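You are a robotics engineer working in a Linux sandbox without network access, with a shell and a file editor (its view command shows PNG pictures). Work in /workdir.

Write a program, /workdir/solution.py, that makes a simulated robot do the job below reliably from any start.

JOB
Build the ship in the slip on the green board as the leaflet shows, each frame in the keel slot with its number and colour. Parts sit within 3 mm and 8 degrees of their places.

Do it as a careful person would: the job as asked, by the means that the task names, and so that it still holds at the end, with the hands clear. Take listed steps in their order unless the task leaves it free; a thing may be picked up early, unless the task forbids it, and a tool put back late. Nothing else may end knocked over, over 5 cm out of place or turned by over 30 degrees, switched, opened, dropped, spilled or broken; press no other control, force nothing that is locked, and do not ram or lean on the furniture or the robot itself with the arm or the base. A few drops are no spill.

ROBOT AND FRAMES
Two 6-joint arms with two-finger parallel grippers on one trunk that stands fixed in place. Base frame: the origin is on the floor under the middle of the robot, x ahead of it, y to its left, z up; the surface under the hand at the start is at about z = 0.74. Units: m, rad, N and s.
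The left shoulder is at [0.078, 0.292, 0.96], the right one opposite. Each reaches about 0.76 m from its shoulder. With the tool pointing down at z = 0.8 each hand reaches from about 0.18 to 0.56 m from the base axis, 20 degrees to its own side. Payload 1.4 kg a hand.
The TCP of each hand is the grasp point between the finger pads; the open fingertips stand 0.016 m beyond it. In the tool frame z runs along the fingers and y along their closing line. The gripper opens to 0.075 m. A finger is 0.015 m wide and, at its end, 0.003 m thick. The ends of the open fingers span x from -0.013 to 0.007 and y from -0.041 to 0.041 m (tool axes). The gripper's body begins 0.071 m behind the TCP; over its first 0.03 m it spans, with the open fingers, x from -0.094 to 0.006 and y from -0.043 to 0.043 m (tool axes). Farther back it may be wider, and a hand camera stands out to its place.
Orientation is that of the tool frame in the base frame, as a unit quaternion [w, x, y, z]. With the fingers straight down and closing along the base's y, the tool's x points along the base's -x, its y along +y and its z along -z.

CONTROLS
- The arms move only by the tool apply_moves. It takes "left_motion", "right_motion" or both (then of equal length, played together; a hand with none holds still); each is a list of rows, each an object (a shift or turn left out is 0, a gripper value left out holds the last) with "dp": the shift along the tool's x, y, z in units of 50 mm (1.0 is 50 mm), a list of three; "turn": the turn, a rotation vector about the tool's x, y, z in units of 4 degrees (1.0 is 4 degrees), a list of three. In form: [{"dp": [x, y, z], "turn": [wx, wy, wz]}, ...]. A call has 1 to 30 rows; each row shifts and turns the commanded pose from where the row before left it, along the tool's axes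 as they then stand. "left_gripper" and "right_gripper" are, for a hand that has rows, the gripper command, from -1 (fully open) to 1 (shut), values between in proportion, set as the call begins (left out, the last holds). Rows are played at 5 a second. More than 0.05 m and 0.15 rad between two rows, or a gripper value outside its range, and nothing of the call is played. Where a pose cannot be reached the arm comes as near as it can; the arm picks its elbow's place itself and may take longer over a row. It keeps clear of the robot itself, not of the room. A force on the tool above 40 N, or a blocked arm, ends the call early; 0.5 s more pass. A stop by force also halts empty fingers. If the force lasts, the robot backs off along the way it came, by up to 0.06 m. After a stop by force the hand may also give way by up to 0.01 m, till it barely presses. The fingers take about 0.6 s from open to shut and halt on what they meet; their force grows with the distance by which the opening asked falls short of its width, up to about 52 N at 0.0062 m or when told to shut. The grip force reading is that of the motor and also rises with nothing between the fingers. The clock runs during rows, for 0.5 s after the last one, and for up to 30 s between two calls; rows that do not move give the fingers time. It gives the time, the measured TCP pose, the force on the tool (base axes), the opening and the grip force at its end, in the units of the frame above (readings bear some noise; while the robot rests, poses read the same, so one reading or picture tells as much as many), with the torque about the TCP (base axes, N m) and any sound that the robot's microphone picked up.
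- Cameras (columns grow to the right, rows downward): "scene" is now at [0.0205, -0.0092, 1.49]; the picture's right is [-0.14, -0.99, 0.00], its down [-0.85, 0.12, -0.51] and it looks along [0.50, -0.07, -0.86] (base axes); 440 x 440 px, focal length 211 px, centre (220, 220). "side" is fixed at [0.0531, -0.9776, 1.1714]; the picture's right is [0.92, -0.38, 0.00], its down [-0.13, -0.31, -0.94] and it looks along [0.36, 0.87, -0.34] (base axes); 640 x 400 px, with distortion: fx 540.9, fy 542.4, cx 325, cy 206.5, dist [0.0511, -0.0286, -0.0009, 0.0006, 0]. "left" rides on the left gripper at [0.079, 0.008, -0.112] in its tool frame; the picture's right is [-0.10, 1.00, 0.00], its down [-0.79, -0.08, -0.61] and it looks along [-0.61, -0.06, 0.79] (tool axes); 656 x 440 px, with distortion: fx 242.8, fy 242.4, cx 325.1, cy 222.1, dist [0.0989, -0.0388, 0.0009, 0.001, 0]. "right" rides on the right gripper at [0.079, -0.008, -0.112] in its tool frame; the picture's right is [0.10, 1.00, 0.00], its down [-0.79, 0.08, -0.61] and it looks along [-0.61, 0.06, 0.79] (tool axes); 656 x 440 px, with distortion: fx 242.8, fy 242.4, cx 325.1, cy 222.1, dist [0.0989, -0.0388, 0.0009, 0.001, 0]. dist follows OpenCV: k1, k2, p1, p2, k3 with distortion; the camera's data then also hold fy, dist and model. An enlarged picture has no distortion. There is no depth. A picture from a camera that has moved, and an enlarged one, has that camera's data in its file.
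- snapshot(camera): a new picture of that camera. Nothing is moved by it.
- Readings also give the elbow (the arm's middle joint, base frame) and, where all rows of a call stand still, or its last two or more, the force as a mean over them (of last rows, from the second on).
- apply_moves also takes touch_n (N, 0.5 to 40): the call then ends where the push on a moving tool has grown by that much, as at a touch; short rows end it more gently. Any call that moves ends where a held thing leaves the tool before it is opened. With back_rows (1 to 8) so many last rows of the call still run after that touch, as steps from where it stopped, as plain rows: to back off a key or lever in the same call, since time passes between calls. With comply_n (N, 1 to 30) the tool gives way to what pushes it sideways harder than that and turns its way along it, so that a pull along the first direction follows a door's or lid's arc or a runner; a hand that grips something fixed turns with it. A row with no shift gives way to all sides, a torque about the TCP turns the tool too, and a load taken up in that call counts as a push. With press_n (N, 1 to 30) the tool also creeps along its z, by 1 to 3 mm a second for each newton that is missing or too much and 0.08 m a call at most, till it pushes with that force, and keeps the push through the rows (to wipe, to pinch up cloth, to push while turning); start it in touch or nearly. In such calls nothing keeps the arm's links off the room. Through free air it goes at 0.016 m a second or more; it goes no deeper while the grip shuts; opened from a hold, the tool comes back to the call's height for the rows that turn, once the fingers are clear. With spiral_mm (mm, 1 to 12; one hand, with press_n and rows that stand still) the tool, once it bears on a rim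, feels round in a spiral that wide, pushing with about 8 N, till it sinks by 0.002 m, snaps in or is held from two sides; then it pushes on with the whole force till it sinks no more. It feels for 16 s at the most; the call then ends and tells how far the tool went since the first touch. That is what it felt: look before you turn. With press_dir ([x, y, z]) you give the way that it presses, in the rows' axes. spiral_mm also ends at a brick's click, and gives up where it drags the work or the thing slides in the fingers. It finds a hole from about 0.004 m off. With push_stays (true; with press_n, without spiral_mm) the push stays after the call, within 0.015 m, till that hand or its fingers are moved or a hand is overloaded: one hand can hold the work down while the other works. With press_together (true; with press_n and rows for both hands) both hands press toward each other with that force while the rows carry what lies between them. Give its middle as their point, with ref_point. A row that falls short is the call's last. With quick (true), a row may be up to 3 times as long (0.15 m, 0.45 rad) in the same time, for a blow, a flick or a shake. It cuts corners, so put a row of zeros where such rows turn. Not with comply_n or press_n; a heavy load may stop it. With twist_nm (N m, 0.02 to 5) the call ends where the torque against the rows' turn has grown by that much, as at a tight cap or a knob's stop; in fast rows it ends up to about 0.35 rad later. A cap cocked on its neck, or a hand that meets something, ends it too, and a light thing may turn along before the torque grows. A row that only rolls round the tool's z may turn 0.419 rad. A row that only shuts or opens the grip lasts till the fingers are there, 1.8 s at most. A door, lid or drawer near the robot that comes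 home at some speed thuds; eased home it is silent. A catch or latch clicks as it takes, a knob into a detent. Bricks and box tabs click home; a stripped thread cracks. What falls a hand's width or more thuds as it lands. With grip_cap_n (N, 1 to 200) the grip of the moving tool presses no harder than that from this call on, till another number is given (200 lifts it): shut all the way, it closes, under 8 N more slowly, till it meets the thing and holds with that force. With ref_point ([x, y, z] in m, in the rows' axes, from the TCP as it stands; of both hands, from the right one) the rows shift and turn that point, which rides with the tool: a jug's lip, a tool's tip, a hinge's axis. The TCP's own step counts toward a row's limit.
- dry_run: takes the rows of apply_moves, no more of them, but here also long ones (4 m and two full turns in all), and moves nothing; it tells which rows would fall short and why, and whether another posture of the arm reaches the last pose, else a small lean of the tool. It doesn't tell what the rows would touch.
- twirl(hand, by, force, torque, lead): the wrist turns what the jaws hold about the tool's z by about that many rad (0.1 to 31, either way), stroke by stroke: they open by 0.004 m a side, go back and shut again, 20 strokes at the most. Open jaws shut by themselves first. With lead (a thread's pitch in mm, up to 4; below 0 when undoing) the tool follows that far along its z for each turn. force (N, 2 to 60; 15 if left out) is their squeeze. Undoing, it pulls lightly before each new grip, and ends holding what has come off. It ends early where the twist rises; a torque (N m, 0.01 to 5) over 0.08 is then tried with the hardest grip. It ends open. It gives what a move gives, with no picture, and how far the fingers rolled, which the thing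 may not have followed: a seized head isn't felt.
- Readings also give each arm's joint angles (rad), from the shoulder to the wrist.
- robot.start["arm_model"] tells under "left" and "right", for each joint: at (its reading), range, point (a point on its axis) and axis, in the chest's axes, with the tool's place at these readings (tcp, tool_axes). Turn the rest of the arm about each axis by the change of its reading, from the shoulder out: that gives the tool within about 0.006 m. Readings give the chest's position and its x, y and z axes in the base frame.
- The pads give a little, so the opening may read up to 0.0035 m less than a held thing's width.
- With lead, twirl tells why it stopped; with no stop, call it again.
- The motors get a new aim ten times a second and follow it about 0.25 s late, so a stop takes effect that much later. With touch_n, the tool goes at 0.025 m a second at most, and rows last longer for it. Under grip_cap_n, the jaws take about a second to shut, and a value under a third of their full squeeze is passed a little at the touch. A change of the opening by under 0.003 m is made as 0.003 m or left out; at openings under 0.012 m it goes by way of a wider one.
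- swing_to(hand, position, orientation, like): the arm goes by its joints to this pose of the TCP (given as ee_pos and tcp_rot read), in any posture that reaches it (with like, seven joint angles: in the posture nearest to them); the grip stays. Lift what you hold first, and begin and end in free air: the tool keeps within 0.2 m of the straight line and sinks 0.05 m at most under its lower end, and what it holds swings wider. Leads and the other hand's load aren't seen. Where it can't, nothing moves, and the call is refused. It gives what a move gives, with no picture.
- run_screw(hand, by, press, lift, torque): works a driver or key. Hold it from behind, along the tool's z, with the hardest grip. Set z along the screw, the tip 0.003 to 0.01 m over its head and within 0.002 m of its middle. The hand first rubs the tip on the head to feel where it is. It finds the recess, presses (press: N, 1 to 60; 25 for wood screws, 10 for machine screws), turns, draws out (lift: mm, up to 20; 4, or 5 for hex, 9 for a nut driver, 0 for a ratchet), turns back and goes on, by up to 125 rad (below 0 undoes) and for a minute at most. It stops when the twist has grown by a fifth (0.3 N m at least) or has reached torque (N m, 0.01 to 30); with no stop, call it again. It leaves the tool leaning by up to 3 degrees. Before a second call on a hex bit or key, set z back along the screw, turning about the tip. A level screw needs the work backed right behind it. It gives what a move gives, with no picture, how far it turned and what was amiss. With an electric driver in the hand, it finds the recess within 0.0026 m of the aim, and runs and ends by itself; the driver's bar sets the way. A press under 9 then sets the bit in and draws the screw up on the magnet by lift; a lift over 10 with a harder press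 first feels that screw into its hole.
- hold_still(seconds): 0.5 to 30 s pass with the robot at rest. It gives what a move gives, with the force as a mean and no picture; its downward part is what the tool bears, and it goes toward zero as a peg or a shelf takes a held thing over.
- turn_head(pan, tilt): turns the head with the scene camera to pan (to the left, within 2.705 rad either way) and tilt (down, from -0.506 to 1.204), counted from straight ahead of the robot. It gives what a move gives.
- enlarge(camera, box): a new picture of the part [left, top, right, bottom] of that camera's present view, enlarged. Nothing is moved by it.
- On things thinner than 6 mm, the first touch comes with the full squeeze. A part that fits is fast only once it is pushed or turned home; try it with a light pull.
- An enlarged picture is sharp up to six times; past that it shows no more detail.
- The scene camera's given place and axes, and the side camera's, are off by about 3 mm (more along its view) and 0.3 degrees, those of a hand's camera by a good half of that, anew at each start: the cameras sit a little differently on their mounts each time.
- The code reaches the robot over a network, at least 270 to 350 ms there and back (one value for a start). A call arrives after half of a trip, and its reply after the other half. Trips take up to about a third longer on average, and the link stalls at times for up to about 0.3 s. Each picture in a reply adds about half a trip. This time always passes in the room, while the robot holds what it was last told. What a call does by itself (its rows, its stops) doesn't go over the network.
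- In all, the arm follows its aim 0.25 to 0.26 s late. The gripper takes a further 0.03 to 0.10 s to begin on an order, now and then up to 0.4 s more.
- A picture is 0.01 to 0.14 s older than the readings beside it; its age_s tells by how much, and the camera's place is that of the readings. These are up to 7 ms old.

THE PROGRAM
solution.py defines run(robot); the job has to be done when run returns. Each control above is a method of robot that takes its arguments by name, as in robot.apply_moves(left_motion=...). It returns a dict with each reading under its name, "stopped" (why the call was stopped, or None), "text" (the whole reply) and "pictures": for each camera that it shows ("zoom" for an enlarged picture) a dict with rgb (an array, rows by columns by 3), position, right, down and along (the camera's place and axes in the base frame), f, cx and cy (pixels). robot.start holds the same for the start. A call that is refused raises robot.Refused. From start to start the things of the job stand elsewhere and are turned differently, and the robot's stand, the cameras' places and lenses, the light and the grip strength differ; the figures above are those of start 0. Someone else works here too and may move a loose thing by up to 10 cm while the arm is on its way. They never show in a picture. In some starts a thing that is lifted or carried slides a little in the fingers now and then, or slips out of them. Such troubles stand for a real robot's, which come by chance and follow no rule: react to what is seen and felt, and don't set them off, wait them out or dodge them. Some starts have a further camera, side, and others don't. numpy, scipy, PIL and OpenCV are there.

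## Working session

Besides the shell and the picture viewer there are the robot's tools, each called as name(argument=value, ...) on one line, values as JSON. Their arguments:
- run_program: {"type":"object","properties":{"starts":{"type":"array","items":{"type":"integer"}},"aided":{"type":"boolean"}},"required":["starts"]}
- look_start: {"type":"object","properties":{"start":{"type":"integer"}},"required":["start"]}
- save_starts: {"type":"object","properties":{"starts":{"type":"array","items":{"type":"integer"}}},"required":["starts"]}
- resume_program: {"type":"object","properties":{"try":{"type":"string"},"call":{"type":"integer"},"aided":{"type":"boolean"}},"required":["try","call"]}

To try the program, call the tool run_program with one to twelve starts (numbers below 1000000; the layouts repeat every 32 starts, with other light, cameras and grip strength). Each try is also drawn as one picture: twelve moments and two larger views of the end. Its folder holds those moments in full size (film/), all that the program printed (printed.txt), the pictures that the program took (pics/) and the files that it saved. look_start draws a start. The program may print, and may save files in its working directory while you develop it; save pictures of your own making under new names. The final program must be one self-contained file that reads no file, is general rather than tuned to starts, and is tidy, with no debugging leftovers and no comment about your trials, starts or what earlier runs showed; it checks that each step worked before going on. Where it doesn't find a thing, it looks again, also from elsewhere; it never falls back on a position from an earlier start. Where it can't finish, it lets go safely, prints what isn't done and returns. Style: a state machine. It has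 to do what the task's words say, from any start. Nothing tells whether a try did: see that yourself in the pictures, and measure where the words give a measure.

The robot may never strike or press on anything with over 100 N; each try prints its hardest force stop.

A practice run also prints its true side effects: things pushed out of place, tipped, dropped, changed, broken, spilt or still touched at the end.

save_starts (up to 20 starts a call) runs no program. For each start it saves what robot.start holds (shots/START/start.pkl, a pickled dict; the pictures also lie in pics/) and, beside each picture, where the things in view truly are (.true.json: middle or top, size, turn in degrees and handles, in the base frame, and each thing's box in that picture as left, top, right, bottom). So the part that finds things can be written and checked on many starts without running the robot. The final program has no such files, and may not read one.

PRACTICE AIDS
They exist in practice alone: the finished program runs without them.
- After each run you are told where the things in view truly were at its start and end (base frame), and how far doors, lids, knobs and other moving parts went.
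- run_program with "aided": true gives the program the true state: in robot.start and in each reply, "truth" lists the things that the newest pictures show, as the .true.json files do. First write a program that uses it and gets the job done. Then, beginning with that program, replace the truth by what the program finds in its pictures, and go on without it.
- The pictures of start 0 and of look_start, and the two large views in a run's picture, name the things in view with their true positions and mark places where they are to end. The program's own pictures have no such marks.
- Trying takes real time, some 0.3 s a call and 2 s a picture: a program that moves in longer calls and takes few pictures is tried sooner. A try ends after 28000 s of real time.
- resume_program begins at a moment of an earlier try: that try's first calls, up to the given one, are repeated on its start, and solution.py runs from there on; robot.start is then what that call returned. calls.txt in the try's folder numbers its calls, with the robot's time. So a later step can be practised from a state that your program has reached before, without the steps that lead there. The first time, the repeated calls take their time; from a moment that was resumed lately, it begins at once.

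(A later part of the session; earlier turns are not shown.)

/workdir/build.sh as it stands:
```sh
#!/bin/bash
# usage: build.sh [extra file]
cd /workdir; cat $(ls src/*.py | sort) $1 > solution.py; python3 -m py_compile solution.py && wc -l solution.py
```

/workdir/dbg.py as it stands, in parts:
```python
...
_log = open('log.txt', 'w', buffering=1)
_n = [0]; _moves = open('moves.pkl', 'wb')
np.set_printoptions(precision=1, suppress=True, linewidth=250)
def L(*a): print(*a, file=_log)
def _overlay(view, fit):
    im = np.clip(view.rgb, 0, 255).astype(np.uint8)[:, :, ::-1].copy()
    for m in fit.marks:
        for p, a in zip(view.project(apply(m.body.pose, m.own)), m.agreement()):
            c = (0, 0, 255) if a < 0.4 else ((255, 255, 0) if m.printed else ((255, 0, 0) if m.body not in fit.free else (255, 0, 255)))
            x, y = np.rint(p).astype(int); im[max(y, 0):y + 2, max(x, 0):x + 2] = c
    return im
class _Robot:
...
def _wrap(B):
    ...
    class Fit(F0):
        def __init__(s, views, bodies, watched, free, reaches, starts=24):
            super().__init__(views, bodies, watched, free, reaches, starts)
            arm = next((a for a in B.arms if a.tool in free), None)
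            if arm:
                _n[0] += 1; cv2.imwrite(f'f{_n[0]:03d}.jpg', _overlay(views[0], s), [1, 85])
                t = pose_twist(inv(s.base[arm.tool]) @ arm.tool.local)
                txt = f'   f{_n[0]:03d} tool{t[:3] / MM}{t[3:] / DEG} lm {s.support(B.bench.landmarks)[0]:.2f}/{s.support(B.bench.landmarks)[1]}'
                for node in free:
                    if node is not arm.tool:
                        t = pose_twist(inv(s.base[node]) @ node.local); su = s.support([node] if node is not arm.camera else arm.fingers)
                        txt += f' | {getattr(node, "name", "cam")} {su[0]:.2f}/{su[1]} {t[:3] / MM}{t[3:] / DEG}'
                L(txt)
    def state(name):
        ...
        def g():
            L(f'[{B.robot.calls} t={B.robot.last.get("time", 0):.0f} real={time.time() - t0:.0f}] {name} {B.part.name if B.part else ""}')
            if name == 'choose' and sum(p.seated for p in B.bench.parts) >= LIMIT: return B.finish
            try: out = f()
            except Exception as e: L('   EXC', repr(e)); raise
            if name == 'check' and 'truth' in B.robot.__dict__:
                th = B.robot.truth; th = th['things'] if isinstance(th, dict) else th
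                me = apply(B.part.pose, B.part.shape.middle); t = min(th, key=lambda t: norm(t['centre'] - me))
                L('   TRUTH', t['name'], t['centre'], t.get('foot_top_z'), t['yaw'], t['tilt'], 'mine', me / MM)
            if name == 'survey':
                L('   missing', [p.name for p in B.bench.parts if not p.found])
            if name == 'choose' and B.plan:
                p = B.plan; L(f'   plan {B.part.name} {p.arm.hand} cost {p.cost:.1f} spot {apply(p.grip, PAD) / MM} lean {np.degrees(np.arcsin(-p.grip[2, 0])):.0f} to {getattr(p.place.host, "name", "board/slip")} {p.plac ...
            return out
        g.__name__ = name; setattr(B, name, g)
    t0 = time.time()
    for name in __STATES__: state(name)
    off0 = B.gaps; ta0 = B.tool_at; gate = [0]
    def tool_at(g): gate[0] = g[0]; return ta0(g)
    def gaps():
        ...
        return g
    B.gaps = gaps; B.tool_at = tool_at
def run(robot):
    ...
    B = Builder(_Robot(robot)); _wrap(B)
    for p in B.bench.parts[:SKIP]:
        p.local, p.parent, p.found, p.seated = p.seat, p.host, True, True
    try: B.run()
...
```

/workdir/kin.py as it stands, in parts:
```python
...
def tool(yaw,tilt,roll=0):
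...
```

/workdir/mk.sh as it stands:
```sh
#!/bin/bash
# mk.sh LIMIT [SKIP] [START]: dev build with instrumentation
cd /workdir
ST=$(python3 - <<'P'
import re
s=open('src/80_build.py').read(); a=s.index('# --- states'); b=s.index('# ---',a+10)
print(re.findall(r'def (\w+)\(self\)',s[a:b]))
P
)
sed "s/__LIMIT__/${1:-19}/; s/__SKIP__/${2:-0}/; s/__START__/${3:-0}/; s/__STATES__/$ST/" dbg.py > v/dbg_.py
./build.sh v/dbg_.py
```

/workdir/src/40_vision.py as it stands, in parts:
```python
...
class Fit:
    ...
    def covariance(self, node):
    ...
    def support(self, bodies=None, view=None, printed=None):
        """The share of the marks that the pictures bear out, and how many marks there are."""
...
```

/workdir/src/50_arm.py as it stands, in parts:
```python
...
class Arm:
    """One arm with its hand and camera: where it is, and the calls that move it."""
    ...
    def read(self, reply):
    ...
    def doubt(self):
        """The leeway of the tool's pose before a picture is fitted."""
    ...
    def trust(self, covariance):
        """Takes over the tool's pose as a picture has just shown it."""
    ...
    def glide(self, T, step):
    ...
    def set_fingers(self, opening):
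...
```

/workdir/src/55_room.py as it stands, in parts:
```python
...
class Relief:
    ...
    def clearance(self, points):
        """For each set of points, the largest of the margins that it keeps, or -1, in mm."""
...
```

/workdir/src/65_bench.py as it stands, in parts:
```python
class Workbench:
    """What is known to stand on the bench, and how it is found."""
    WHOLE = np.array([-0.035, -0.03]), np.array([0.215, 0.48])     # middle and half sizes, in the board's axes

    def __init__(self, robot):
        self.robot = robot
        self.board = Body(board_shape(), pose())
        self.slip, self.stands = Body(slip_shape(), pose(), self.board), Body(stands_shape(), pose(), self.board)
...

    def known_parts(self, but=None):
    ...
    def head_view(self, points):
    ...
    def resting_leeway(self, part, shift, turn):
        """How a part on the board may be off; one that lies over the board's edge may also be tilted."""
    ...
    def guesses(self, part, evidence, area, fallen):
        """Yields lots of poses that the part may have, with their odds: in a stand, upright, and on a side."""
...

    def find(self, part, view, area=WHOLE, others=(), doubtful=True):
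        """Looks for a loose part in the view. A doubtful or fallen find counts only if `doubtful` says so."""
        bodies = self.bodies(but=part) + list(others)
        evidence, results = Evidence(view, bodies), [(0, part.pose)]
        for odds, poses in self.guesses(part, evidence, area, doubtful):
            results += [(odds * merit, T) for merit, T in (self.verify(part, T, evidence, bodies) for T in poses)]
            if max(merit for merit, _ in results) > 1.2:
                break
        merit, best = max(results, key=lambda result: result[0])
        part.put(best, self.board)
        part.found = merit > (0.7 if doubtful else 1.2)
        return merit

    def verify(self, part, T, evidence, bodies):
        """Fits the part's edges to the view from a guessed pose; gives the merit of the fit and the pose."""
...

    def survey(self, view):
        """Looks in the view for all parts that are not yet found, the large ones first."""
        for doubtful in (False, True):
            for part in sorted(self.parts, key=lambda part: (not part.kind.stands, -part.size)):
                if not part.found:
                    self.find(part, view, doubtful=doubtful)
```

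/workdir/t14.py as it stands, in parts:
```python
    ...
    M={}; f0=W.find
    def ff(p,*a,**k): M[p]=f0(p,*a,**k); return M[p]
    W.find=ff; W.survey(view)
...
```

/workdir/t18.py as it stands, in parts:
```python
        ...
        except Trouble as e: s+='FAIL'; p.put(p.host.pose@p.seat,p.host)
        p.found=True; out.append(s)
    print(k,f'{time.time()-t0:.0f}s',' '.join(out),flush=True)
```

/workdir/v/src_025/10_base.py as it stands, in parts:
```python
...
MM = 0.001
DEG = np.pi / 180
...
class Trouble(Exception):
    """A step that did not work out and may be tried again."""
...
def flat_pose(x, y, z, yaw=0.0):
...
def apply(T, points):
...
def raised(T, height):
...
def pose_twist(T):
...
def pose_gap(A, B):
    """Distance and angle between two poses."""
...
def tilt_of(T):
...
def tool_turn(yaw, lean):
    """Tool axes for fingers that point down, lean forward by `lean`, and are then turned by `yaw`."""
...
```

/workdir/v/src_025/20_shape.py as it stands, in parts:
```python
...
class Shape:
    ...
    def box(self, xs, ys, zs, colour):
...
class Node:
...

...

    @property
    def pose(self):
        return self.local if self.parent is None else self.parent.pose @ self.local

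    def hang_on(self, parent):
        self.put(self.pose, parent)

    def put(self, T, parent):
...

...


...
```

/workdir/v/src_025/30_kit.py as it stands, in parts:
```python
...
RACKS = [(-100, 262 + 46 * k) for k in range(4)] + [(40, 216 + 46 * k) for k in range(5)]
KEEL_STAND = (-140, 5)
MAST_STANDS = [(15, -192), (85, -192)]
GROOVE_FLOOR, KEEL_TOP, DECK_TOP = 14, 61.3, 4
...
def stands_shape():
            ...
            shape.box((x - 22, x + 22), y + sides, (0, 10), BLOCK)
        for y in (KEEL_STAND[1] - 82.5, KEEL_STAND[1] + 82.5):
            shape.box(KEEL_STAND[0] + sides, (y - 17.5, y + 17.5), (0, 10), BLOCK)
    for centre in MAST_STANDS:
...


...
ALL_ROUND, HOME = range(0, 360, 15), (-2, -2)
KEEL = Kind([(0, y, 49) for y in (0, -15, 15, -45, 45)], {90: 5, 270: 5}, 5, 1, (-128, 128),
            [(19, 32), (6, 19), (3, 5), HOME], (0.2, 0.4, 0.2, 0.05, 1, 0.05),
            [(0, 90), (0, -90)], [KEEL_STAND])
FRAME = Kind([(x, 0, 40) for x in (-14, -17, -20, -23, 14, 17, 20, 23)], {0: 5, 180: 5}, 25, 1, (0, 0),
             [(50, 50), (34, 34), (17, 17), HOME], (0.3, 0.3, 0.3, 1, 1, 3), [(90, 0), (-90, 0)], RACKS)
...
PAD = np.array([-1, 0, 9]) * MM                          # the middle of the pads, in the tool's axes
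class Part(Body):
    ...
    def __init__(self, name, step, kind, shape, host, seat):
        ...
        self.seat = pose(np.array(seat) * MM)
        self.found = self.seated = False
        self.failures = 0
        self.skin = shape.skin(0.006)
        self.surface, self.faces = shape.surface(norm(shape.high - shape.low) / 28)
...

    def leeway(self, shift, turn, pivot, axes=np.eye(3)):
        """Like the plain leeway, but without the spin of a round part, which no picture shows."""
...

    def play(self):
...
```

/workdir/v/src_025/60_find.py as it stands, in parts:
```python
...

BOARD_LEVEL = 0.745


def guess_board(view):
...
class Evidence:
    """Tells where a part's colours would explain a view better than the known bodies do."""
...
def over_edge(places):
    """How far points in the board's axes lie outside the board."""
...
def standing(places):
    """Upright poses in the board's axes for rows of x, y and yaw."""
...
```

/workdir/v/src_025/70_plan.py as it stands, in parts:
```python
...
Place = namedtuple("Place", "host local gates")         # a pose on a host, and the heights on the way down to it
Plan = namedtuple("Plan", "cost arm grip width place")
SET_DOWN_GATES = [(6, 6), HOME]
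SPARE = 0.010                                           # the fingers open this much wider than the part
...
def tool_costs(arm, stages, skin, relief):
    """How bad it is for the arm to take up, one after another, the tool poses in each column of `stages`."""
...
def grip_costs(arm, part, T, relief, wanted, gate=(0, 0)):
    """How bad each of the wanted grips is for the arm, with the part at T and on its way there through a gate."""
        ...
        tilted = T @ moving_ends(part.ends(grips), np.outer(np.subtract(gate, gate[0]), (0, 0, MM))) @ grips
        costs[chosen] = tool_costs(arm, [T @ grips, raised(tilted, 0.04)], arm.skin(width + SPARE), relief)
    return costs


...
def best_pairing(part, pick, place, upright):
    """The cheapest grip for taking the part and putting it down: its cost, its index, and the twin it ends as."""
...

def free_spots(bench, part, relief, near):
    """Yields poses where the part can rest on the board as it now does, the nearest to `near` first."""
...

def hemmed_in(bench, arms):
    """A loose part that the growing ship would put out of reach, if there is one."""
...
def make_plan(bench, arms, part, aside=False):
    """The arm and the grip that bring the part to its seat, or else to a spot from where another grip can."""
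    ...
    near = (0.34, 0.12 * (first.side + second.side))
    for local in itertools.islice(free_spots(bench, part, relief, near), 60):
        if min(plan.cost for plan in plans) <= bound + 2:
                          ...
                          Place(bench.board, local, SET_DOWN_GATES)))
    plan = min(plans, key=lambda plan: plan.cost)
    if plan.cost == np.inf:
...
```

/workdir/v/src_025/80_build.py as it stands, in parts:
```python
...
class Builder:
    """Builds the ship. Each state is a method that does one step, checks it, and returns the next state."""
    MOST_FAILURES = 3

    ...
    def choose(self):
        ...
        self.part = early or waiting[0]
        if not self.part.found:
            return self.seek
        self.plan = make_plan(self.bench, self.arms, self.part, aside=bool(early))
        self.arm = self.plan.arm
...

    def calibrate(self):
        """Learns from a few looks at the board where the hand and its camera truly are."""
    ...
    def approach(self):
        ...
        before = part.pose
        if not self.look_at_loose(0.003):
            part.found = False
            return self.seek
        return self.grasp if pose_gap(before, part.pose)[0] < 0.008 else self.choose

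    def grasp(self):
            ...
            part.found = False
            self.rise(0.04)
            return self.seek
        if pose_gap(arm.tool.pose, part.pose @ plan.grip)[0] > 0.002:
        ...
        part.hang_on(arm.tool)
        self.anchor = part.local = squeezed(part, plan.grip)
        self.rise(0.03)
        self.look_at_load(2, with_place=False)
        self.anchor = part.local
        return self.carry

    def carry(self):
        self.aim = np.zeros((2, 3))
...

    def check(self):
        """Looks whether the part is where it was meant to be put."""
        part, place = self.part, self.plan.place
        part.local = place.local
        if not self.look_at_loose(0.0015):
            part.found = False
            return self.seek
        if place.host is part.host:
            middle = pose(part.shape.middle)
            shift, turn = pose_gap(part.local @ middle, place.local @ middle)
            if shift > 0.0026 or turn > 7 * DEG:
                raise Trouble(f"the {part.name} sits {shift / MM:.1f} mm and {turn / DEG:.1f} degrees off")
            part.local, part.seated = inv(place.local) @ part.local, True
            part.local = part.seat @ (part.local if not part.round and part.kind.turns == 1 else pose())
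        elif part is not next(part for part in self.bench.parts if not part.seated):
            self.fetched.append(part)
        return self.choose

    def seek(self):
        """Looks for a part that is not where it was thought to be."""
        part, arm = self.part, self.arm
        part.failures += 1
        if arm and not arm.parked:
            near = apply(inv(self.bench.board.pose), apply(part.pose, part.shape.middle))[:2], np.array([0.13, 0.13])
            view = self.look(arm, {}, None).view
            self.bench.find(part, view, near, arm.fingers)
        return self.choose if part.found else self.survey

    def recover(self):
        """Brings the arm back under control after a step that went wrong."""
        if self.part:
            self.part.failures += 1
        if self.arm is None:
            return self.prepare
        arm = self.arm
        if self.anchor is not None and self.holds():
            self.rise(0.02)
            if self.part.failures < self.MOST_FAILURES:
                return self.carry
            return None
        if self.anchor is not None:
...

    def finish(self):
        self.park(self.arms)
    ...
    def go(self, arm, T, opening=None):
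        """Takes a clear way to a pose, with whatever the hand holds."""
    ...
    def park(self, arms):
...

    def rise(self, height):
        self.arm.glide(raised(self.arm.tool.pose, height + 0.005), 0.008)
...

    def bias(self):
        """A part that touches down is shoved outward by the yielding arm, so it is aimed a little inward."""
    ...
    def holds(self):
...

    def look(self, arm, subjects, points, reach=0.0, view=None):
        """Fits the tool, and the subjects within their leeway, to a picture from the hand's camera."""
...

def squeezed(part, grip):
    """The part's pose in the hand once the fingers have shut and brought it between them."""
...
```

```bash
cd /workdir && python3 - <<'P'
def sub(f,a,b,n=1):
    s=open('src/'+f).read(); assert s.count(a)>=1,(f,a); 
    if n==1: assert s.count(a)==1,(f,a,s.count(a))
    open('src/'+f,'w').write(s.replace(a,b))
def between(f,a,b,new):
    s=open('src/'+f).read(); i=s.index(a); j=s.index(b,i) if b else len(s)
    open('src/'+f,'w').write(s[:i]+new+s[j:])
# ---- kit
sub('30_kit.py','''KEEL_STAND = (-140, 5)
''','''KEEL_STAND, KEEL_BLOCKS = (-140, 5), [(-140, -77.5), (-140, 87.5)]
''')
sub('30_kit.py','''        for y in (KEEL_STAND[1] - 82.5, KEEL_STAND[1] + 82.5):
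            shape.box(KEEL_STAND[0] + sides,''','''        for x, y in KEEL_BLOCKS:
            shape.box(x + sides,''')
sub('30_kit.py','''        self.found = self.seated = False
        self.failures = 0
''','''        self.seated, self.failures = False, 0
        self.merit = 0                      # how well the pictures bear out where it is thought to be
        self.unsearched = []                # spots on the board where a hand's camera is still to look for it
''')
sub('30_kit.py','''    def leeway(self, shift, turn, pivot''','''    @property
    def found(self):
        return self.merit > 0

    def leeway(self, shift, turn, pivot''')
# ---- bench
between('65_bench.py','    def find(self, part','    def verify(','''    def find(self, part, view, area=WHOLE, others=(), doubtful=True):
        """Looks in the view for a better place for a loose part. A doubtful or fallen find counts only if asked."""
        bodies = self.bodies(but=part) + list(others)
        evidence, known = Evidence(view, bodies), (part.merit, part.pose)
        results = [known]
        for odds, poses in self.guesses(part, evidence, area, doubtful):
            results += [(odds * merit, T) for merit, T in (self.verify(part, T, evidence, bodies) for T in poses)]
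            if max(merit for merit, _ in results) >= SURE:
                break
        best = max(results, key=lambda result: result[0])
        part.merit, T = best if best[0] >= (DOUBTFUL if doubtful else SURE) else known
        part.put(T, self.board)

''')
between('65_bench.py','    def survey(self, view):',None,'''    def survey(self, view):
        """Looks in the view for all parts that are not yet found for sure, the large ones first."""
        for doubtful in (False, True):
            for part in sorted(self.parts, key=lambda part: (not part.kind.stands, -part.size)):
                if part.merit < SURE:
                    self.find(part, view, doubtful=doubtful)
        for part in self.parts:
            last = apply(inv(self.board.pose) @ part.pose, part.shape.middle)[:2]
            part.unsearched = [last] * part.found + sorted(self.PATCHES, key=lambda spot: norm(spot - last))

''')
sub('65_bench.py','''in the board's axes

    def __init__''','''in the board's axes
    PATCHES = np.array(list(itertools.product((-0.14, 0.07), np.linspace(-0.42, 0.38, 5))))
    PATCH = np.array([0.12, 0.12])                                 # half sizes of what a hand's camera searches at once

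    def __init__''')
sub('60_find.py','''BOARD_LEVEL = 0.745
''','''BOARD_LEVEL = 0.745
DOUBTFUL, SURE = 0.7, 1.2                               # merits of a find
''')
# ---- plan
sub('70_plan.py','SET_DOWN_GATES = [(6, 6), HOME]','BOARD_GATES, STAND_GATES = [(6, 6), HOME], [(15, 15), (5, 5), HOME]')
sub('70_plan.py','''        costs[chosen] = tool_costs(arm, [T @ grips, raised(tilted, 0.04)], arm.skin(width + SPARE), relief)''','''        stages = [T @ grips, raised(tilted, max(0.04, gate[0] * MM + 0.015))]
        costs[chosen] = tool_costs(arm, stages, arm.skin(width + SPARE), relief)''')
between('70_plan.py','def free_spots(','def hemmed_in(','''def free_places(bench, part, relief, near):
    """Yields places where the part can be put down, with their cost: empty stands, then spots near `near`."""
    stands = [(*stand, yaw) for stand in part.kind.stands for yaw in (0, np.pi)]
    if part.kind is FRAME:
        stands += [(*block, yaw) for block in KEEL_BLOCKS for yaw in (-np.pi / 2, np.pi / 2)]
    for local in standing(np.reshape(stands, (-1, 3)) * (MM, MM, 1)):
        if relief.clearance(apply(raised(bench.board.pose @ local, 0.017), part.skin)) >= 5:
            yield 0, Place(bench.board, local, STAND_GATES)
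    now = np.argmax(part.rests[:, 2, :3] @ part.pose[2, :3])
    spots = np.array(list(itertools.product(np.arange(-0.19, 0.12, 0.015), np.arange(-0.4, 0.4, 0.015))))
    spots = spots[np.argsort(norm(apply(bench.board.pose, np.c_[spots, np.zeros(len(spots))])[:, :2] - near, axis=1))]
    taken = {}
    for spot, yaw, rest in itertools.product(spots, np.array([0, 45, -45, 90, -90, 135, -135, 180]) * DEG, {0, now}):
        local = flat_pose(*spot, 0, yaw) @ part.rests[rest]
        if over_edge(apply(local, part.shape.corners)).max() > -0.003:
            continue
        if all(norm(spot - other) > 0.04 for other in taken.setdefault((yaw, rest), [])):
            if relief.clearance(apply(raised(bench.board.pose @ local, 0.013), part.skin)) >= 12:
                taken[yaw, rest].append(spot)
                yield 12 * bool(stands and rest == 0), Place(bench.board, local, BOARD_GATES)


def resting_place(bench, arm, part):
    """The best place to put down a part as the hand now holds it."""
    relief = bench.relief(but=part)
    extras, places = zip(*itertools.islice(free_places(bench, part, relief, (0.35, 0.15 * arm.side)), 100))
    tools = bench.board.pose @ np.array([place.local for place in places]) @ inv(part.local)
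    costs = extras + tool_costs(arm, [tools, raised(tools, 0.04)], arm.skin(arm.width + SPARE), relief)
    if costs.min() == np.inf:
        raise Trouble(f"there is no place to put down the {part.name}")
    return places[np.argmin(costs)]


def viewpoint(bench, arms, spot):
    """The arm and the tool's pose from which a hand's camera has a clear view of a spot on the board."""
    yaws, leans = np.array(list(itertools.product(range(0, 360, 30), (0, -20, 20, 40)))).T * DEG
    turns, relief, choices = np.array([tool_turn(*angles) for angles in zip(yaws, leans)]), bench.relief(), []
    for arm in arms:
        sight = apply(arm.camera.local, np.outer(np.linspace(0.1, 1, 19), (0, -0.07, 0.25)))
        tools = pose(apply(bench.board.pose, (*spot, 0)), turns) @ pose(-sight[-1])
        costs = tool_costs(arm, [tools], np.vstack([arm.skin(Arm.FULL_OPENING), sight[:-4]]), relief)
        costs += 4 * leans ** 2 + 2 * arm.parked
        choices.append((costs.min(), arm, tools[np.argmin(costs)]))
    cost, arm, T = min(choices, key=lambda choice: choice[0])
    return (arm, T) if cost < np.inf else (None, None)


''')
between('70_plan.py','    for local in itertools.islice(free_spots','    plan = min(plans','''    for extra, place in itertools.islice(free_places(bench, part, relief, near), 80):
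        if min(plan.cost for plan in plans) <= bound + 2 + extra:
            break
        between = {arm: grip_costs(arm, part, bench.board.pose @ place.local, relief, own < np.inf)
                   for arm in {first, second}}
        cost, index, _ = best_pairing(part, picks[first], between[first], False)
        onward = best_pairing(part, own + between[second], seats[second], True)[0]
        plans.append(Plan(cost + onward + 9 + extra, first, part.grips[index], part.widths[index[1]], place))
''')
# ---- builder
sub('80_build.py','MOST_FAILURES = 3','MOST_FAILURES = 5')
between('80_build.py','        if not self.part.found:\n            return self.seek\n        self.plan','    def calibrate','''        if self.part.merit < SURE and self.part.unsearched:
            return self.comb
        if not self.part.found:
            return self.seek
        self.plan = make_plan(self.bench, self.arms, self.part, aside=bool(early))
        self.take(self.plan.arm)
        return self.approach if self.arm.calibrated else self.calibrate

''')
sub('80_build.py','''        if not self.look_at_loose(0.003):
            part.found = False
            return self.seek
''','''        if not self.look_at_loose(0.003):
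            return self.seek
''')
sub('80_build.py','''            part.found = False
            self.rise(0.04)
''','''            self.rise(0.04)
''')
sub('80_build.py','''        self.anchor = part.local = squeezed(part, plan.grip)
        self.rise(0.03)
''','''        self.anchor = part.local = squeezed(part, plan.grip)
        self.aim = np.zeros((2, 3))
        if self.depth() > 0:
            self.look_at_load(2)
            return self.work_in
        self.rise(0.03)
''')
between('80_build.py','    def check(self):','    def finish(self):','''    def check(self):
        """Looks whether the part is where it was meant to be put."""
        part, place = self.part, self.plan.place
        part.local = place.local
        if not self.look_at_loose(0.0015):
            return self.seek
        if place.host is part.host:
            middle = pose(part.shape.middle)
            shift, turn = pose_gap(part.local @ middle, place.local @ middle)
            if shift > 0.0035 or turn > 7 * DEG:
                raise Trouble(f"the {part.name} sits {shift / MM:.1f} mm and {turn / DEG:.1f} degrees off")
            part.local, part.seated = part.local if part.kind is FRAME else part.seat, True
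        elif part is not next(part for part in self.bench.parts if not part.seated):
            self.fetched.append(part)
        return self.choose

    def seek(self):
        """Starts the search for a part that is not where it was thought to be."""
        self.part.hang_on(self.bench.board)
        self.part.merit, self.part.failures = 0, self.part.failures + 1
        return self.survey

    def comb(self):
        """Looks for the part with a hand's camera, at the next of the spots where it may be."""
        bench, part = self.bench, self.part
        arm, T = viewpoint(bench, self.arms, part.unsearched[0])
        if arm:
            self.take(arm)
            if not arm.calibrated:
                return self.calibrate
        spot = part.unsearched.pop(0)
        if arm:
            self.go(arm, T, Arm.FULL_OPENING)
            corners = np.c_[spot + bench.PATCH * [(1, 1), (1, -1), (-1, 1), (-1, -1)], np.zeros(4)]
            view = arm.view(apply(bench.board.pose, corners))
            self.look([view], {})
            bench.find(part, view, (spot, bench.PATCH), arm.fingers)
        return self.choose

    def recover(self):
        """Brings the arm back under control after a step that went wrong."""
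        part, arm = self.part, self.arm
        if arm is None:
            return self.prepare
        part.failures += 1
        if self.anchor is not None and self.holds():
            self.rise(max(self.depth(), 0) + 0.012)
            if part.failures > self.MOST_FAILURES + 2:
                return self.let_go
            return self.carry if part.failures % 2 and part.failures < self.MOST_FAILURES else self.set_down
        dropped, self.anchor = self.anchor is not None, None
        if not arm.parked:
            arm.set_fingers(max(arm.width, self.plan.width + SPARE if self.plan else 0))
            self.rise(0.03)
        return self.seek if dropped else self.choose

    def set_down(self):
        """Gives up this grip: the part is put on the board, to be taken anew."""
        self.plan = self.plan._replace(place=resting_place(self.bench, self.arm, self.part))
        return self.carry

    def let_go(self):
        """The last resort: lowers the part until it is about to touch something, and opens the hand."""
        arm, part = self.arm, self.part
        skin, drops = np.vstack([arm.skin(arm.width), apply(part.local, part.skin)]), np.arange(0, 0.3, 0.002)
        room = self.bench.relief(but=part).clearance(apply(raised(arm.tool.pose, -drops), skin))
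        arm.glide(raised(arm.tool.pose, -drops[np.argmax(room < 0)]), 2 * Arm.CREEP)
        part.hang_on(self.bench.board)
        self.anchor = None
        arm.set_fingers(self.plan.width + SPARE)
        self.rise(0.04)
        return self.finish

''')
sub('80_build.py','''    def rise(self, height):''','''    def take(self, arm):
        """Makes this the working arm, and gets the other out of its way."""
        self.park([other for other in self.arms if other is not arm])
        self.arm = arm

    def rise(self, height):''')
sub('80_build.py','''    def bias(self):''','''    def depth(self):
        """How far the part is below its first gate, if it is over its place."""
        gaps = self.gaps()
        return self.plan.place.gates[0][0] * MM - gaps[:, 2].min() if norm(gaps[:, :2], axis=1).max() < 0.012 else -1

    def bias(self):''')
between('80_build.py','    def look(self, arm','def squeezed(','''    def look(self, views, subjects, reach=0.0):
        """Fits the tool, and the subjects within their leeway, to the hand's view and any further ones."""
        bench, arm = self.bench, self.arm
        steady = bench.landmarks + [part for part in bench.parts if part.seated]
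        watched = steady + [part for part in subjects if part not in steady]
        free = {view.camera: leeway(0.0005, 0.03 * DEG) for view in views[1:]}
        for host in (part for part in bench.parts if part.seated and part in (bench.parts[0], self.part.host)):
            host.local, free[host] = host.seat, host.play()
        reaches = [max(reach, 0.008 if arm.fresh else 0.004), 0.003, 0.0015]
        fit = Fit(views, bench.bodies() + arm.fingers, watched, {arm.tool: arm.doubt(), **free, **subjects}, reaches, 40)
        if fit.support(steady, views[0])[0] > 0.35:
            arm.trust(fit.covariance(arm.tool))
        return fit

    def look_at_loose(self, shift):
        """Whether the part is seen where it should be; its pose is set by what is seen."""
        part = self.part
        turn = np.clip(1.5 * shift / part.size, 1 * DEG, 5 * DEG)
        if part.parent is self.bench.board:
            basis = self.bench.resting_leeway(part, shift, turn)
        else:
            basis = part.leeway(shift, turn, part.shape.middle)
        points = np.vstack([apply(part.pose, part.skin), apply(self.arm.tool.pose, (0, 0, 0.016))])
        return self.look([self.arm.view(points)], {part: basis}, 4 * shift).support([part])[0] > 0.35

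    def look_at_load(self, slack, with_place=True):
        """Measures how the part lies in the hand and, if asked, where its place is.

        A long part swivels between the pads, which the head's camera sees better than the hand's.
        """
        arm, part, place = self.arm, self.part, self.plan.place
        if not self.holds():
            raise Trouble(f"the {part.name} has left the hand")
        points, long = apply(part.pose, part.skin), any(part.kind.ends)
        if with_place:
            points = np.vstack([points, apply(place.host.pose @ place.local, part.skin)])
        views = [arm.view(points)] + ([self.bench.head_view(points)] if long else [])
        for scale in (slack, 8):
            part.local, hand = self.anchor, inv(self.anchor)
            shift, turn = np.array([0.6, 0.25, 0.6]) * MM, np.array([0.4, 1 + long, 0.6]) * DEG
            basis = part.leeway(scale * shift, scale * turn, apply(hand, PAD), hand[:3, :3])
            fit = self.look(views, {part: basis}, scale * 0.002 + 0.004 * long)
            if fit.support([part], views[0])[0] > 0.42:
                if np.abs(fit.x[fit.spans[part]]).max() * scale > 2 - long:
                    self.anchor = part.local
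                return
        part.local = self.anchor
        raise Trouble(f"the {part.name} is not seen in the hand")


''')
s=open('dbg.py').read()
s=s.replace("p.local, p.parent, p.found, p.seated = p.seat, p.host, True, True","p.local, p.parent, p.merit, p.seated = p.seat, p.host, 2, True")
s=s.replace("""    for m in fit.marks:
        for p, a""","""    for m in fit.marks:
        if m.view is not view: continue
        for p, a""")
s=s.replace("""                t = pose_twist(inv(s.base[arm.tool])""","""                if len(views) > 1: cv2.imwrite(f'h{_n[0]:03d}.jpg', _overlay(views[1], s), [1, 85])
                if B.part.kind not in (FRAME, KEEL): pickle.dump((_n[0], B.robot.calls, B.part.name, views[0].f, views[0].centre, views[0].gain, views[0].camera.pose, cv2.imencode('.jpg', np.clip(views[0].rgb, 0, 255).astype(np.uint8), [1, 95])[1], {**{p.name: p.pose for p in B.bench.known_parts()}, 'board': B.bench.board.pose, 'f0': arm.fingers[0].pose, 'f1': arm.fingers[1].pose}, B.anchor is not None), _looks); _looks.flush()
                t = pose_twist(inv(s.base[arm.tool])""")
s=s.replace("_n = [0];","_looks = open('looks.pkl', 'wb'); _n = [0];")
s=s.replace("""                    if node is not arm.tool:
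                        t = pose_twist(inv(s.base[node]) @ node.local); su = s.support([node] if node is not arm.camera else arm.fingers)
                        txt += f' | {getattr(node, "name", "cam")} {su[0]:.2f}/{su[1]} {t[:3] / MM}{t[3:] / DEG}'
""","""                    if node is not arm.tool and node is not B.bench.head:
                        t = pose_twist(inv(s.base[node]) @ node.local); su = s.support([node] if node is not arm.camera else arm.fingers, views[0])
                        if su[1] or node is B.part: txt += f' | {getattr(node, "name", "cam")} {su[0]:.2f}/{su[1]} {t[:3] / MM}{t[3:] / DEG}'
                        if len(views) > 1 and node is B.part: su = s.support([node], views[1]); txt += f' head {su[0]:.2f}/{su[1]}'
""")
s=s.replace("""[p.name for p in B.bench.parts if not p.found])""","""[f'{p.name} {p.merit:.2f}' for p in B.bench.parts if p.merit < SURE])
            if name == 'comb': L(f'   merit {B.part.merit:.2f}', apply(B.part.pose, B.part.shape.middle) / MM, f'tilt {tilt_of(B.part.pose) / DEG:.0f}')""")
s=s.replace("if name == 'choose' and B.plan:","if name == 'choose' and B.plan and out.__name__ in ('approach', 'calibrate'):")
s=s.replace("    off0 = B.gaps;","    dp0 = B.depth\n    def depth():\n        B.gaps = off0\n        try: return dp0()\n        finally: B.gaps = gaps\n    B.depth = depth\n    off0 = B.gaps;")
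open('dbg.py','w').write(s)
s=open('t18.py').read()
s=s.replace("p.found=True; ","p.merit=2; ").replace("s+='>'","s+='>' if pl.place.gates is BOARD_GATES else '>>'")
open('t18.py','w').write(s)
s=open('t14.py').read()
s=s.replace("M[p]=f0(p,*a,**k); return M[p]","f0(p,*a,**k); M[p]=p.merit")
open('t14.py','w').write(s)
P
./mk.sh 19 && (timeout 560 python3 t18.py 2 4 9 > v/o1.txt & timeout 560 python3 t18.py 7 11 14 > v/o2.txt; wait; cat v/o1.txt v/o2.txt)
```

```text
2002 solution.pyTraceback (most recent call last):
  File "/workdir/t18.py", line 4, in <module>
    view,W,f=load(k); W.survey(view); r=R(); r.start=pickle.load(open(f'shots/{k}/start.pkl','rb')); arms=[Arm(r,h) for h in HANDS]; out=[]; t0=time.time()
                      ~~~~~~~~^^^^^^
  File "lib", line 1399, in survey
TypeError: can't multiply sequence by non-int of type 'numpy.bool'
Traceback (most recent call last):
  File "/workdir/t18.py", line 4, in <module>
    view,W,f=load(k); W.survey(view); r=R(); r.start=pickle.load(open(f'shots/{k}/start.pkl','rb')); arms=[Arm(r,h) for h in HANDS]; out=[]; t0=time.time()
                      ~~~~~~~~^^^^^^
  File "lib", line 1399, in survey
TypeError: can't multiply sequence by non-int of type 'numpy.bool'
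```

```bash
cd /workdir && sed -i 's/return self.merit > 0$/return bool(self.merit > 0)/' src/30_kit.py && ./mk.sh 19 && (timeout 500 python3 t18.py 2 4 9 > v/o1.txt 2>&1 & timeout 500 python3 t18.py 7 11 14 > v/o2.txt 2>&1; wait; cat v/o1.txt v/o2.txt)
```

```text
2002 solution.py
2 6s keel:R2/21 f1:L2/35 f2:L2/35 f3:L2/35 f4:L2/35 f5:L3/42 f6:L4/49 f7:L5/56 f8:L14/28>>R4/49 f9:R6/56 aft deck:R6/28 fore deck:R3/-0 deckhouse:L6/35 grating:R4/-7 far cask:FAIL near cask:FAIL capstan:R3/14 aft mast:R3/35 fore mast:R2/28
4 7s keel:R1/7 f1:L2/28 f2:L2/35 f3:R2/28 f4:L3/35 f5:L7/42 f6:R4/49 f7:R4/28 f8:L12/28>>R2/28 f9:R3/42 aft deck:R18/42>R2/7 fore deck:R2/7 deckhouse:R4/21 grating:R4/-0 far cask:R5/14 near cask:R4/7 capstan:R3/-0 aft mast:R2/21 fore mast:R2/21
9 7s keel:R1/7 f1:L5/21 f2:L2/35 f3:R3/14 f4:L4/42 f5:L15/7>>R4/21 f6:R2/28 f7:R4/21 f8:R4/49 f9:R2/28 aft deck:R6/-21 fore deck:R2/7 deckhouse:R5/-0 grating:R4/-0 far cask:R4/7 near cask:R4/7 capstan:R3/-0 aft mast:R1/14 fore mast:R1/14
7 8s keel:R3/7 f1:L4/7 f2:L2/28 f3:L4/7 f4:L2/28 f5:L8/14 f6:L2/28 f7:L18/-0>>R6/14 f8:L6/42 f9:R3/28 aft deck:R2/7 fore deck:R2/7 deckhouse:FAIL grating:R7/-21 far cask:R4/7 near cask:R3/7 capstan:R21/-35 aft mast:R1/14 fore mast:R1/7
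11 8s keel:R2/21 f1:L2/35 f2:L2/35 f3:L2/35 f4:L2/35 f5:L3/42 f6:L4/49 f7:L5/56 f8:L14/28>>R4/49 f9:L15/28>>R4/49 aft deck:R19/28>R5/21 fore deck:R2/7 deckhouse:R6/35 grating:R4/-7 far cask:R6/28 near cask:R13/49 capstan:R3/-0 aft mast:R3/35 fore mast:R2/28
14 17s keel:L4/28 f1:L2/35 f2:L2/28 f3:L2/28 f4:L2/28 f5:L2/28 f6:L2/35 f7:L2/35 f8:L3/42 f9:L4/49 aft deck:R21/28>R6/28 fore deck:R4/21 deckhouse:L3/21 grating:R8/-21 far cask:L6/28 near cask:L11/49 capstan:R4/21 aft mast:R4/42 fore mast:R3/35
```

run_program(starts=[0,6,1,4], aided=true)

```text
start 0: the program ran to its end; ended at 1346 s after 660 calls; force stops 0; side effects: none; picture: runs/026_start0/film.png
truly, at the start (base frame, m): plywood keel middle [0.33, -0.096, 0.783], turned -90.0 degrees; number one frame middle [0.37, 0.269, 0.773], turned -90.0 degrees; number two frame middle [0.51, 0.223, 0.773], turned -90.0 degrees; number three frame middle [0.37, 0.177, 0.773], turned -90.0 degrees; number four frame middle [0.51, 0.315, 0.773], turned -90.0 degrees; number five frame middle [0.37, 0.315, 0.773], turned -90.0 degrees; number six frame middle [0.51, 0.177, 0.773], turned -90.0 degrees; number seven frame middle [0.37, 0.223, 0.773], turned -90.0 degrees; number eight frame middle [0.51, 0.269, 0.773], turned -90.0 degrees; number nine frame middle [0.51, 0.131, 0.773], turned -90.0 degrees; aft deck middle [0.57, -0.399, 0.755], turned 16.0 degrees; fore deck middle [0.43, -0.398, 0.755], turned -90.0 degrees; white deckhouse middle [0.275, -0.192, 0.759], turned -112.0 degrees; cargo grating middle [0.391, -0.271, 0.755], turned 133.0 degrees; brass capstan middle [0.452, -0.504, 0.756], turned -150.0 degrees; water cask middle [0.4, 0.13, 0.755], turned 150.0 degrees
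truly, at the end (base frame, m): plywood keel middle [0.471, -0.101, 0.797], turned -90.0 degrees; number one frame middle [0.47, 0.035, 0.803], turned -90.0 degrees; number two frame middle [0.47, 0.005, 0.803], turned -90.0 degrees; number three frame middle [0.471, -0.025, 0.803], turned -90.0 degrees; number four frame middle [0.471, -0.055, 0.803], turned -90.0 degrees; number five frame middle [0.471, -0.085, 0.803], turned -90.0 degrees; number six frame middle [0.471, -0.115, 0.803], turned -90.0 degrees; number seven frame middle [0.471, -0.145, 0.803], turned -91.0 degrees; number eight frame middle [0.471, -0.175, 0.803], turned -90.0 degrees; number nine frame middle [0.471, -0.205, 0.803], turned -90.0 degrees; aft deck middle [0.471, -0.006, 0.831], turned -90.0 degrees; fore deck middle [0.471, -0.161, 0.831], turned -90.0 degrees; white deckhouse middle [0.47, 0.001, 0.839], turned -90.0 degrees; cargo grating middle [0.47, -0.131, 0.835], turned 90.0 degrees; brass capstan middle [0.47, -0.196, 0.836], turned 131.0 degrees; water cask middle [0.496, -0.059, 0.835], turned 102.0 degrees
grasp: the capstan is not seen in the hand
carry: the fore mast is not seen in the hand
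carry: the fore mast is not seen in the hand
line_up: the fore mast is not seen in the hand
line_up: the fore mast is not seen in the hand
line_up: the fore mast is not seen in the hand
line_up: the fore mast is not seen in the hand
line_up: the fore mast is not seen in the hand
carry: the fore mast is not seen in the hand
Not done: fore mast

start 6: the program ran to its end; ended at 1395 s after 636 calls; force stops 0; side effects: none; picture: runs/026_start6/film.png
truly, at the start (base frame, m): plywood keel middle [0.33, -0.046, 0.783], turned -90.0 degrees; number one frame middle [0.37, 0.319, 0.773], turned -90.0 degrees; number two frame middle [0.51, 0.273, 0.773], turned -90.0 degrees; number three frame middle [0.37, 0.227, 0.773], turned -90.0 degrees; number four frame middle [0.51, 0.365, 0.773], turned -90.0 degrees; number five frame middle [0.37, 0.365, 0.773], turned -90.0 degrees; number six frame middle [0.51, 0.227, 0.773], turned -90.0 degrees; number seven frame middle [0.37, 0.273, 0.773], turned -90.0 degrees; number eight frame middle [0.51, 0.319, 0.773], turned -90.0 degrees; number nine frame middle [0.51, 0.181, 0.773], turned -90.0 degrees; aft deck middle [0.591, -0.364, 0.755], turned -35.0 degrees; fore deck middle [0.43, -0.348, 0.755], turned -90.0 degrees; white deckhouse middle [0.271, -0.181, 0.759], turned -96.0 degrees; cargo grating middle [0.267, -0.325, 0.755], turned 175.0 degrees; brass capstan middle [0.372, -0.206, 0.756], turned 124.0 degrees; water cask middle [0.56, -0.093, 0.755], turned -118.0 degrees
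truly, at the end (base frame, m): plywood keel middle [0.47, -0.052, 0.797], turned -90.0 degrees; number one frame middle [0.47, 0.084, 0.803], turned -89.0 degrees; number two frame middle [0.47, 0.054, 0.803], turned -90.0 degrees; number three frame middle [0.47, 0.024, 0.803], turned -90.0 degrees; number four frame middle [0.47, -0.006, 0.803], turned -90.0 degrees; number five frame middle [0.47, -0.036, 0.803], turned -90.0 degrees; number six frame middle [0.47, -0.066, 0.803], turned -90.0 degrees; number seven frame middle [0.47, -0.096, 0.803], turned -90.0 degrees; number eight frame middle [0.47, -0.126, 0.803], turned -90.0 degrees; number nine frame middle [0.47, -0.156, 0.803], turned -90.0 degrees; aft deck middle [0.47, 0.043, 0.831], turned -90.0 degrees; fore deck middle [0.47, -0.112, 0.831], turned -90.0 degrees; white deckhouse middle [0.47, 0.05, 0.839], turned -90.0 degrees; cargo grating middle [0.47, -0.082, 0.835], turned 0.0 degrees; brass capstan middle [0.47, -0.148, 0.836], turned 69.0 degrees; water cask middle [0.446, -0.01, 0.835], turned -109.0 degrees
line_up: the aft mast is not seen in the hand
carry: the aft mast is not seen in the hand
line_up: the aft mast is not seen in the hand
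line_up: the aft mast is not seen in the hand
work_in: the aft mast is not seen in the hand
work_in: the aft mast is not seen in the hand
line_up: the aft mast is not seen in the hand
carry: the aft mast is not seen in the hand
Not done: aft mast, fore mast

start 1: the program ran to its end; ended at 1691 s after 781 calls; force stops 0; side effects: none; picture: runs/026_start1/film.png
truly, at the start (base frame, m): plywood keel middle [0.38, -0.046, 0.783], turned -90.0 degrees; number one frame middle [0.42, 0.319, 0.773], turned -90.0 degrees; number two frame middle [0.56, 0.273, 0.773], turned -90.0 degrees; number three frame middle [0.42, 0.227, 0.773], turned -90.0 degrees; number four frame middle [0.56, 0.365, 0.773], turned -90.0 degrees; number five frame middle [0.42, 0.365, 0.773], turned -90.0 degrees; number six frame middle [0.56, 0.227, 0.773], turned -90.0 degrees; number seven frame middle [0.42, 0.273, 0.773], turned -90.0 degrees; number eight frame middle [0.56, 0.319, 0.773], turned -90.0 degrees; number nine frame middle [0.56, 0.181, 0.773], turned -90.0 degrees; aft deck middle [0.648, -0.351, 0.755], turned -29.0 degrees; fore deck middle [0.48, -0.348, 0.755], turned -90.0 degrees; white deckhouse middle [0.401, -0.276, 0.759], turned -112.0 degrees; cargo grating middle [0.307, -0.467, 0.754], turned 12.0 degrees; brass capstan middle [0.41, -0.442, 0.756], turned 111.0 degrees; water cask middle [0.35, -0.181, 0.755], turned -113.0 degrees
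truly, at the end (base frame, m): plywood keel middle [0.519, -0.05, 0.797], turned -90.0 degrees; number one frame middle [0.517, 0.086, 0.803], turned -90.0 degrees; number two frame middle [0.518, 0.056, 0.803], turned -90.0 degrees; number three frame middle [0.518, 0.026, 0.803], turned -90.0 degrees; number four frame middle [0.518, -0.004, 0.803], turned -90.0 degrees; number five frame middle [0.518, -0.035, 0.803], turned -89.0 degrees; number six frame middle [0.519, -0.064, 0.803], turned -90.0 degrees; number seven frame middle [0.519, -0.094, 0.803], turned -90.0 degrees; number eight frame middle [0.519, -0.125, 0.803], turned -89.0 degrees; number nine frame middle [0.519, -0.154, 0.803], turned -90.0 degrees; aft deck middle [0.504, 0.039, 0.84], turned -91.0 degrees; fore deck middle [0.518, -0.111, 0.831], turned -90.0 degrees; white deckhouse middle [0.382, -0.19, 0.761], turned -100.0 degrees; cargo grating middle [0.306, -0.467, 0.753], turned 12.0 degrees; brass capstan middle [0.411, -0.442, 0.756], turned 111.0 degrees; water cask middle [0.339, -0.188, 0.752], turned -110.0 degrees
line_up: the frame 8 is not seen in the hand
work_in: the deckhouse does not go in
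work_in: the deckhouse does not go in
line_up: the deckhouse cannot be lined up
line_up: the deckhouse cannot be lined up
line_up: the deckhouse cannot be lined up
line_up: the deckhouse cannot be lined up
line_up: the deckhouse cannot be lined up
line_up: the deckhouse cannot be lined up
Not done: deckhouse, grating, far cask, near cask, capstan, aft mast, fore mast

start 4: the program ran to its end; ended at 1326 s after 621 calls; force stops 0; side effects: none; picture: runs/026_start4/film.png
truly, at the start (base frame, m): plywood keel middle [0.33, -0.146, 0.783], turned -90.0 degrees; number one frame middle [0.37, 0.219, 0.773], turned -90.0 degrees; number two frame middle [0.51, 0.173, 0.773], turned -90.0 degrees; number three frame middle [0.37, 0.127, 0.773], turned -90.0 degrees; number four frame middle [0.51, 0.265, 0.773], turned -90.0 degrees; number five frame middle [0.37, 0.265, 0.773], turned -90.0 degrees; number six frame middle [0.51, 0.127, 0.773], turned -90.0 degrees; number seven frame middle [0.37, 0.173, 0.773], turned -90.0 degrees; number eight frame middle [0.51, 0.219, 0.773], turned -90.0 degrees; number nine frame middle [0.51, 0.081, 0.773], turned -90.0 degrees; aft deck middle [0.605, -0.456, 0.754], turned 63.0 degrees; fore deck middle [0.39, -0.584, 0.754], turned -83.0 degrees; white deckhouse middle [0.377, -0.218, 0.759], turned -125.0 degrees; cargo grating middle [0.296, -0.262, 0.755], turned -102.0 degrees; brass capstan middle [0.331, -0.382, 0.756], turned 162.0 degrees; water cask middle [0.575, -0.209, 0.755], turned 88.0 degrees
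truly, at the end (base frame, m): plywood keel middle [0.47, -0.151, 0.797], turned -90.0 degrees; number one frame middle [0.469, -0.015, 0.803], turned -90.0 degrees; number two frame middle [0.469, -0.045, 0.803], turned -90.0 degrees; number three frame middle [0.469, -0.075, 0.803], turned -90.0 degrees; number four frame middle [0.469, -0.105, 0.803], turned -90.0 degrees; number five frame middle [0.469, -0.135, 0.803], turned -90.0 degrees; number six frame middle [0.469, -0.165, 0.803], turned -90.0 degrees; number seven frame middle [0.469, -0.195, 0.803], turned -90.0 degrees; number eight frame middle [0.469, -0.225, 0.803], turned -90.0 degrees; number nine frame middle [0.469, -0.255, 0.803], turned -90.0 degrees; aft deck middle [0.468, -0.056, 0.831], turned -90.0 degrees; fore deck middle [0.468, -0.211, 0.831], turned -90.0 degrees; white deckhouse middle [0.468, -0.049, 0.839], turned -89.0 degrees; cargo grating middle [0.468, -0.181, 0.835], turned 90.0 degrees; brass capstan middle [0.468, -0.246, 0.836], turned 104.0 degrees; water cask middle [0.493, -0.109, 0.836], turned 99.0 degrees
grasp: the aft mast is not seen in the hand
line_up: the aft mast is not seen in the hand
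line_up: the aft mast is not seen in the hand
carry: the aft mast is not seen in the hand
carry: the aft mast is not seen in the hand
carry: the aft mast is not seen in the hand
carry: the aft mast is not seen in the hand
carry: the aft mast is not seen in the hand
Not done: aft mast, fore mast
```

```bash
cd /workdir && ./sm.py 026 | sed 's/(.the //g; s/ is not seen in the hand.)/ UNSEEN/g' | cut -c1-1100; for k in 0 1 4 6; do grep '^\[' runs/026_start$k/log.txt | tail -1; done
```

```text
026_start0 t=1342 keel@22R:2211 f1@60L:3111 f2@83L:3131 f3@111L:3121 f4@136L:2111 f5@157L:4122 f6@186L:3121 f7@212L:3161 f8@245L:2112 f9@269R:3122 aft_deck@297R~:41 aft_deck@324R:3335 fore_deck@378R:2951 deckhouse@448R:311 grating@469R:411 far_cask@492R:211 near_cask@512R:31 capstan@533R: <seek@535> <survey@535> !missing ['capstan 1.10']  capstan@547R: !capstan UNSEEN 31 capstan@568R:31 aft_mast@589R:311 fore_mast@611R: !fore mast UNSEEN  !fore mast UNSEEN  !fore mast UNSEEN 11
026_start1 t=1687 !missing ['aft deck 1.09']  keel@20R:4112 f1@64L:4111 f2@90L:2111 f3@112L:4111 f4@138L:2121 f5@162L:2111 f6@183L:4121 f7@210L:3131 f8@237L:1 !frame 8 UNSEEN 2161 f9@275L~:41 f9@297R:3119 aft_deck@393R~:31 aft_deck@418R:3419 fore_deck@482R: <seek@484> <survey@484> !missing ['aft deck 1.19']  fore_deck@493R:341 deckhouse@530R:59 !deckhouse does not go in') 59 !deckhouse does not go in') 8 !deckhouse cannot be lined up') 8 !deckhouse cannot be lined up') 8 !deckhouse cannot be lined up') 888
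026_start4 t=1322 !missing ['aft deck 1.12', 'fore deck 1.19']  keel@22R:2211 f1@60L:3111 f2@83L:4111 f3@108L:3121 f4@133L:4192 f5@184L:3121 f6@210R:3121 f7@236R:2141 f8@265L~:311 f8@288R:3111 f9@311R:4121 aft_deck@362R~:31 aft_deck@388R:38131 fore_deck@452R:3111 deckhouse@482R:211 grating@501R:411 far_cask@526R:31 near_cask@546R:22 capstan@565R:21 aft_mast@582R: !aft mast UNSEEN  !aft mast UNSEEN 1 !aft mast UNSEEN 
026_start6 t=1390 !missing ['aft deck 1.16']  keel@22R:4112 f1@66L:4111 f2@91L:3111 f3@115L:3111 f4@138L:3111 f5@162L:2141 f6@189L:3131 f7@216L:3191 f8@255L:3131 f9@282L:312594 aft_deck@350R:33151111 fore_deck@411R:3621 deckhouse@461R:311 grating@484R:311 far_cask@507R:22 near_cask@528R:311 capstan@550R:411 aft_mast@574R:1 !aft mast UNSEEN  !aft mast UNSEEN  !aft mast UNSEEN 431
[659 t=1342 real=2085] finish fore mast
[780 t=1687 real=3673] finish deckhouse
[620 t=1322 real=1941] finish aft mast
[635 t=1390 real=2208] finish aft mast
```

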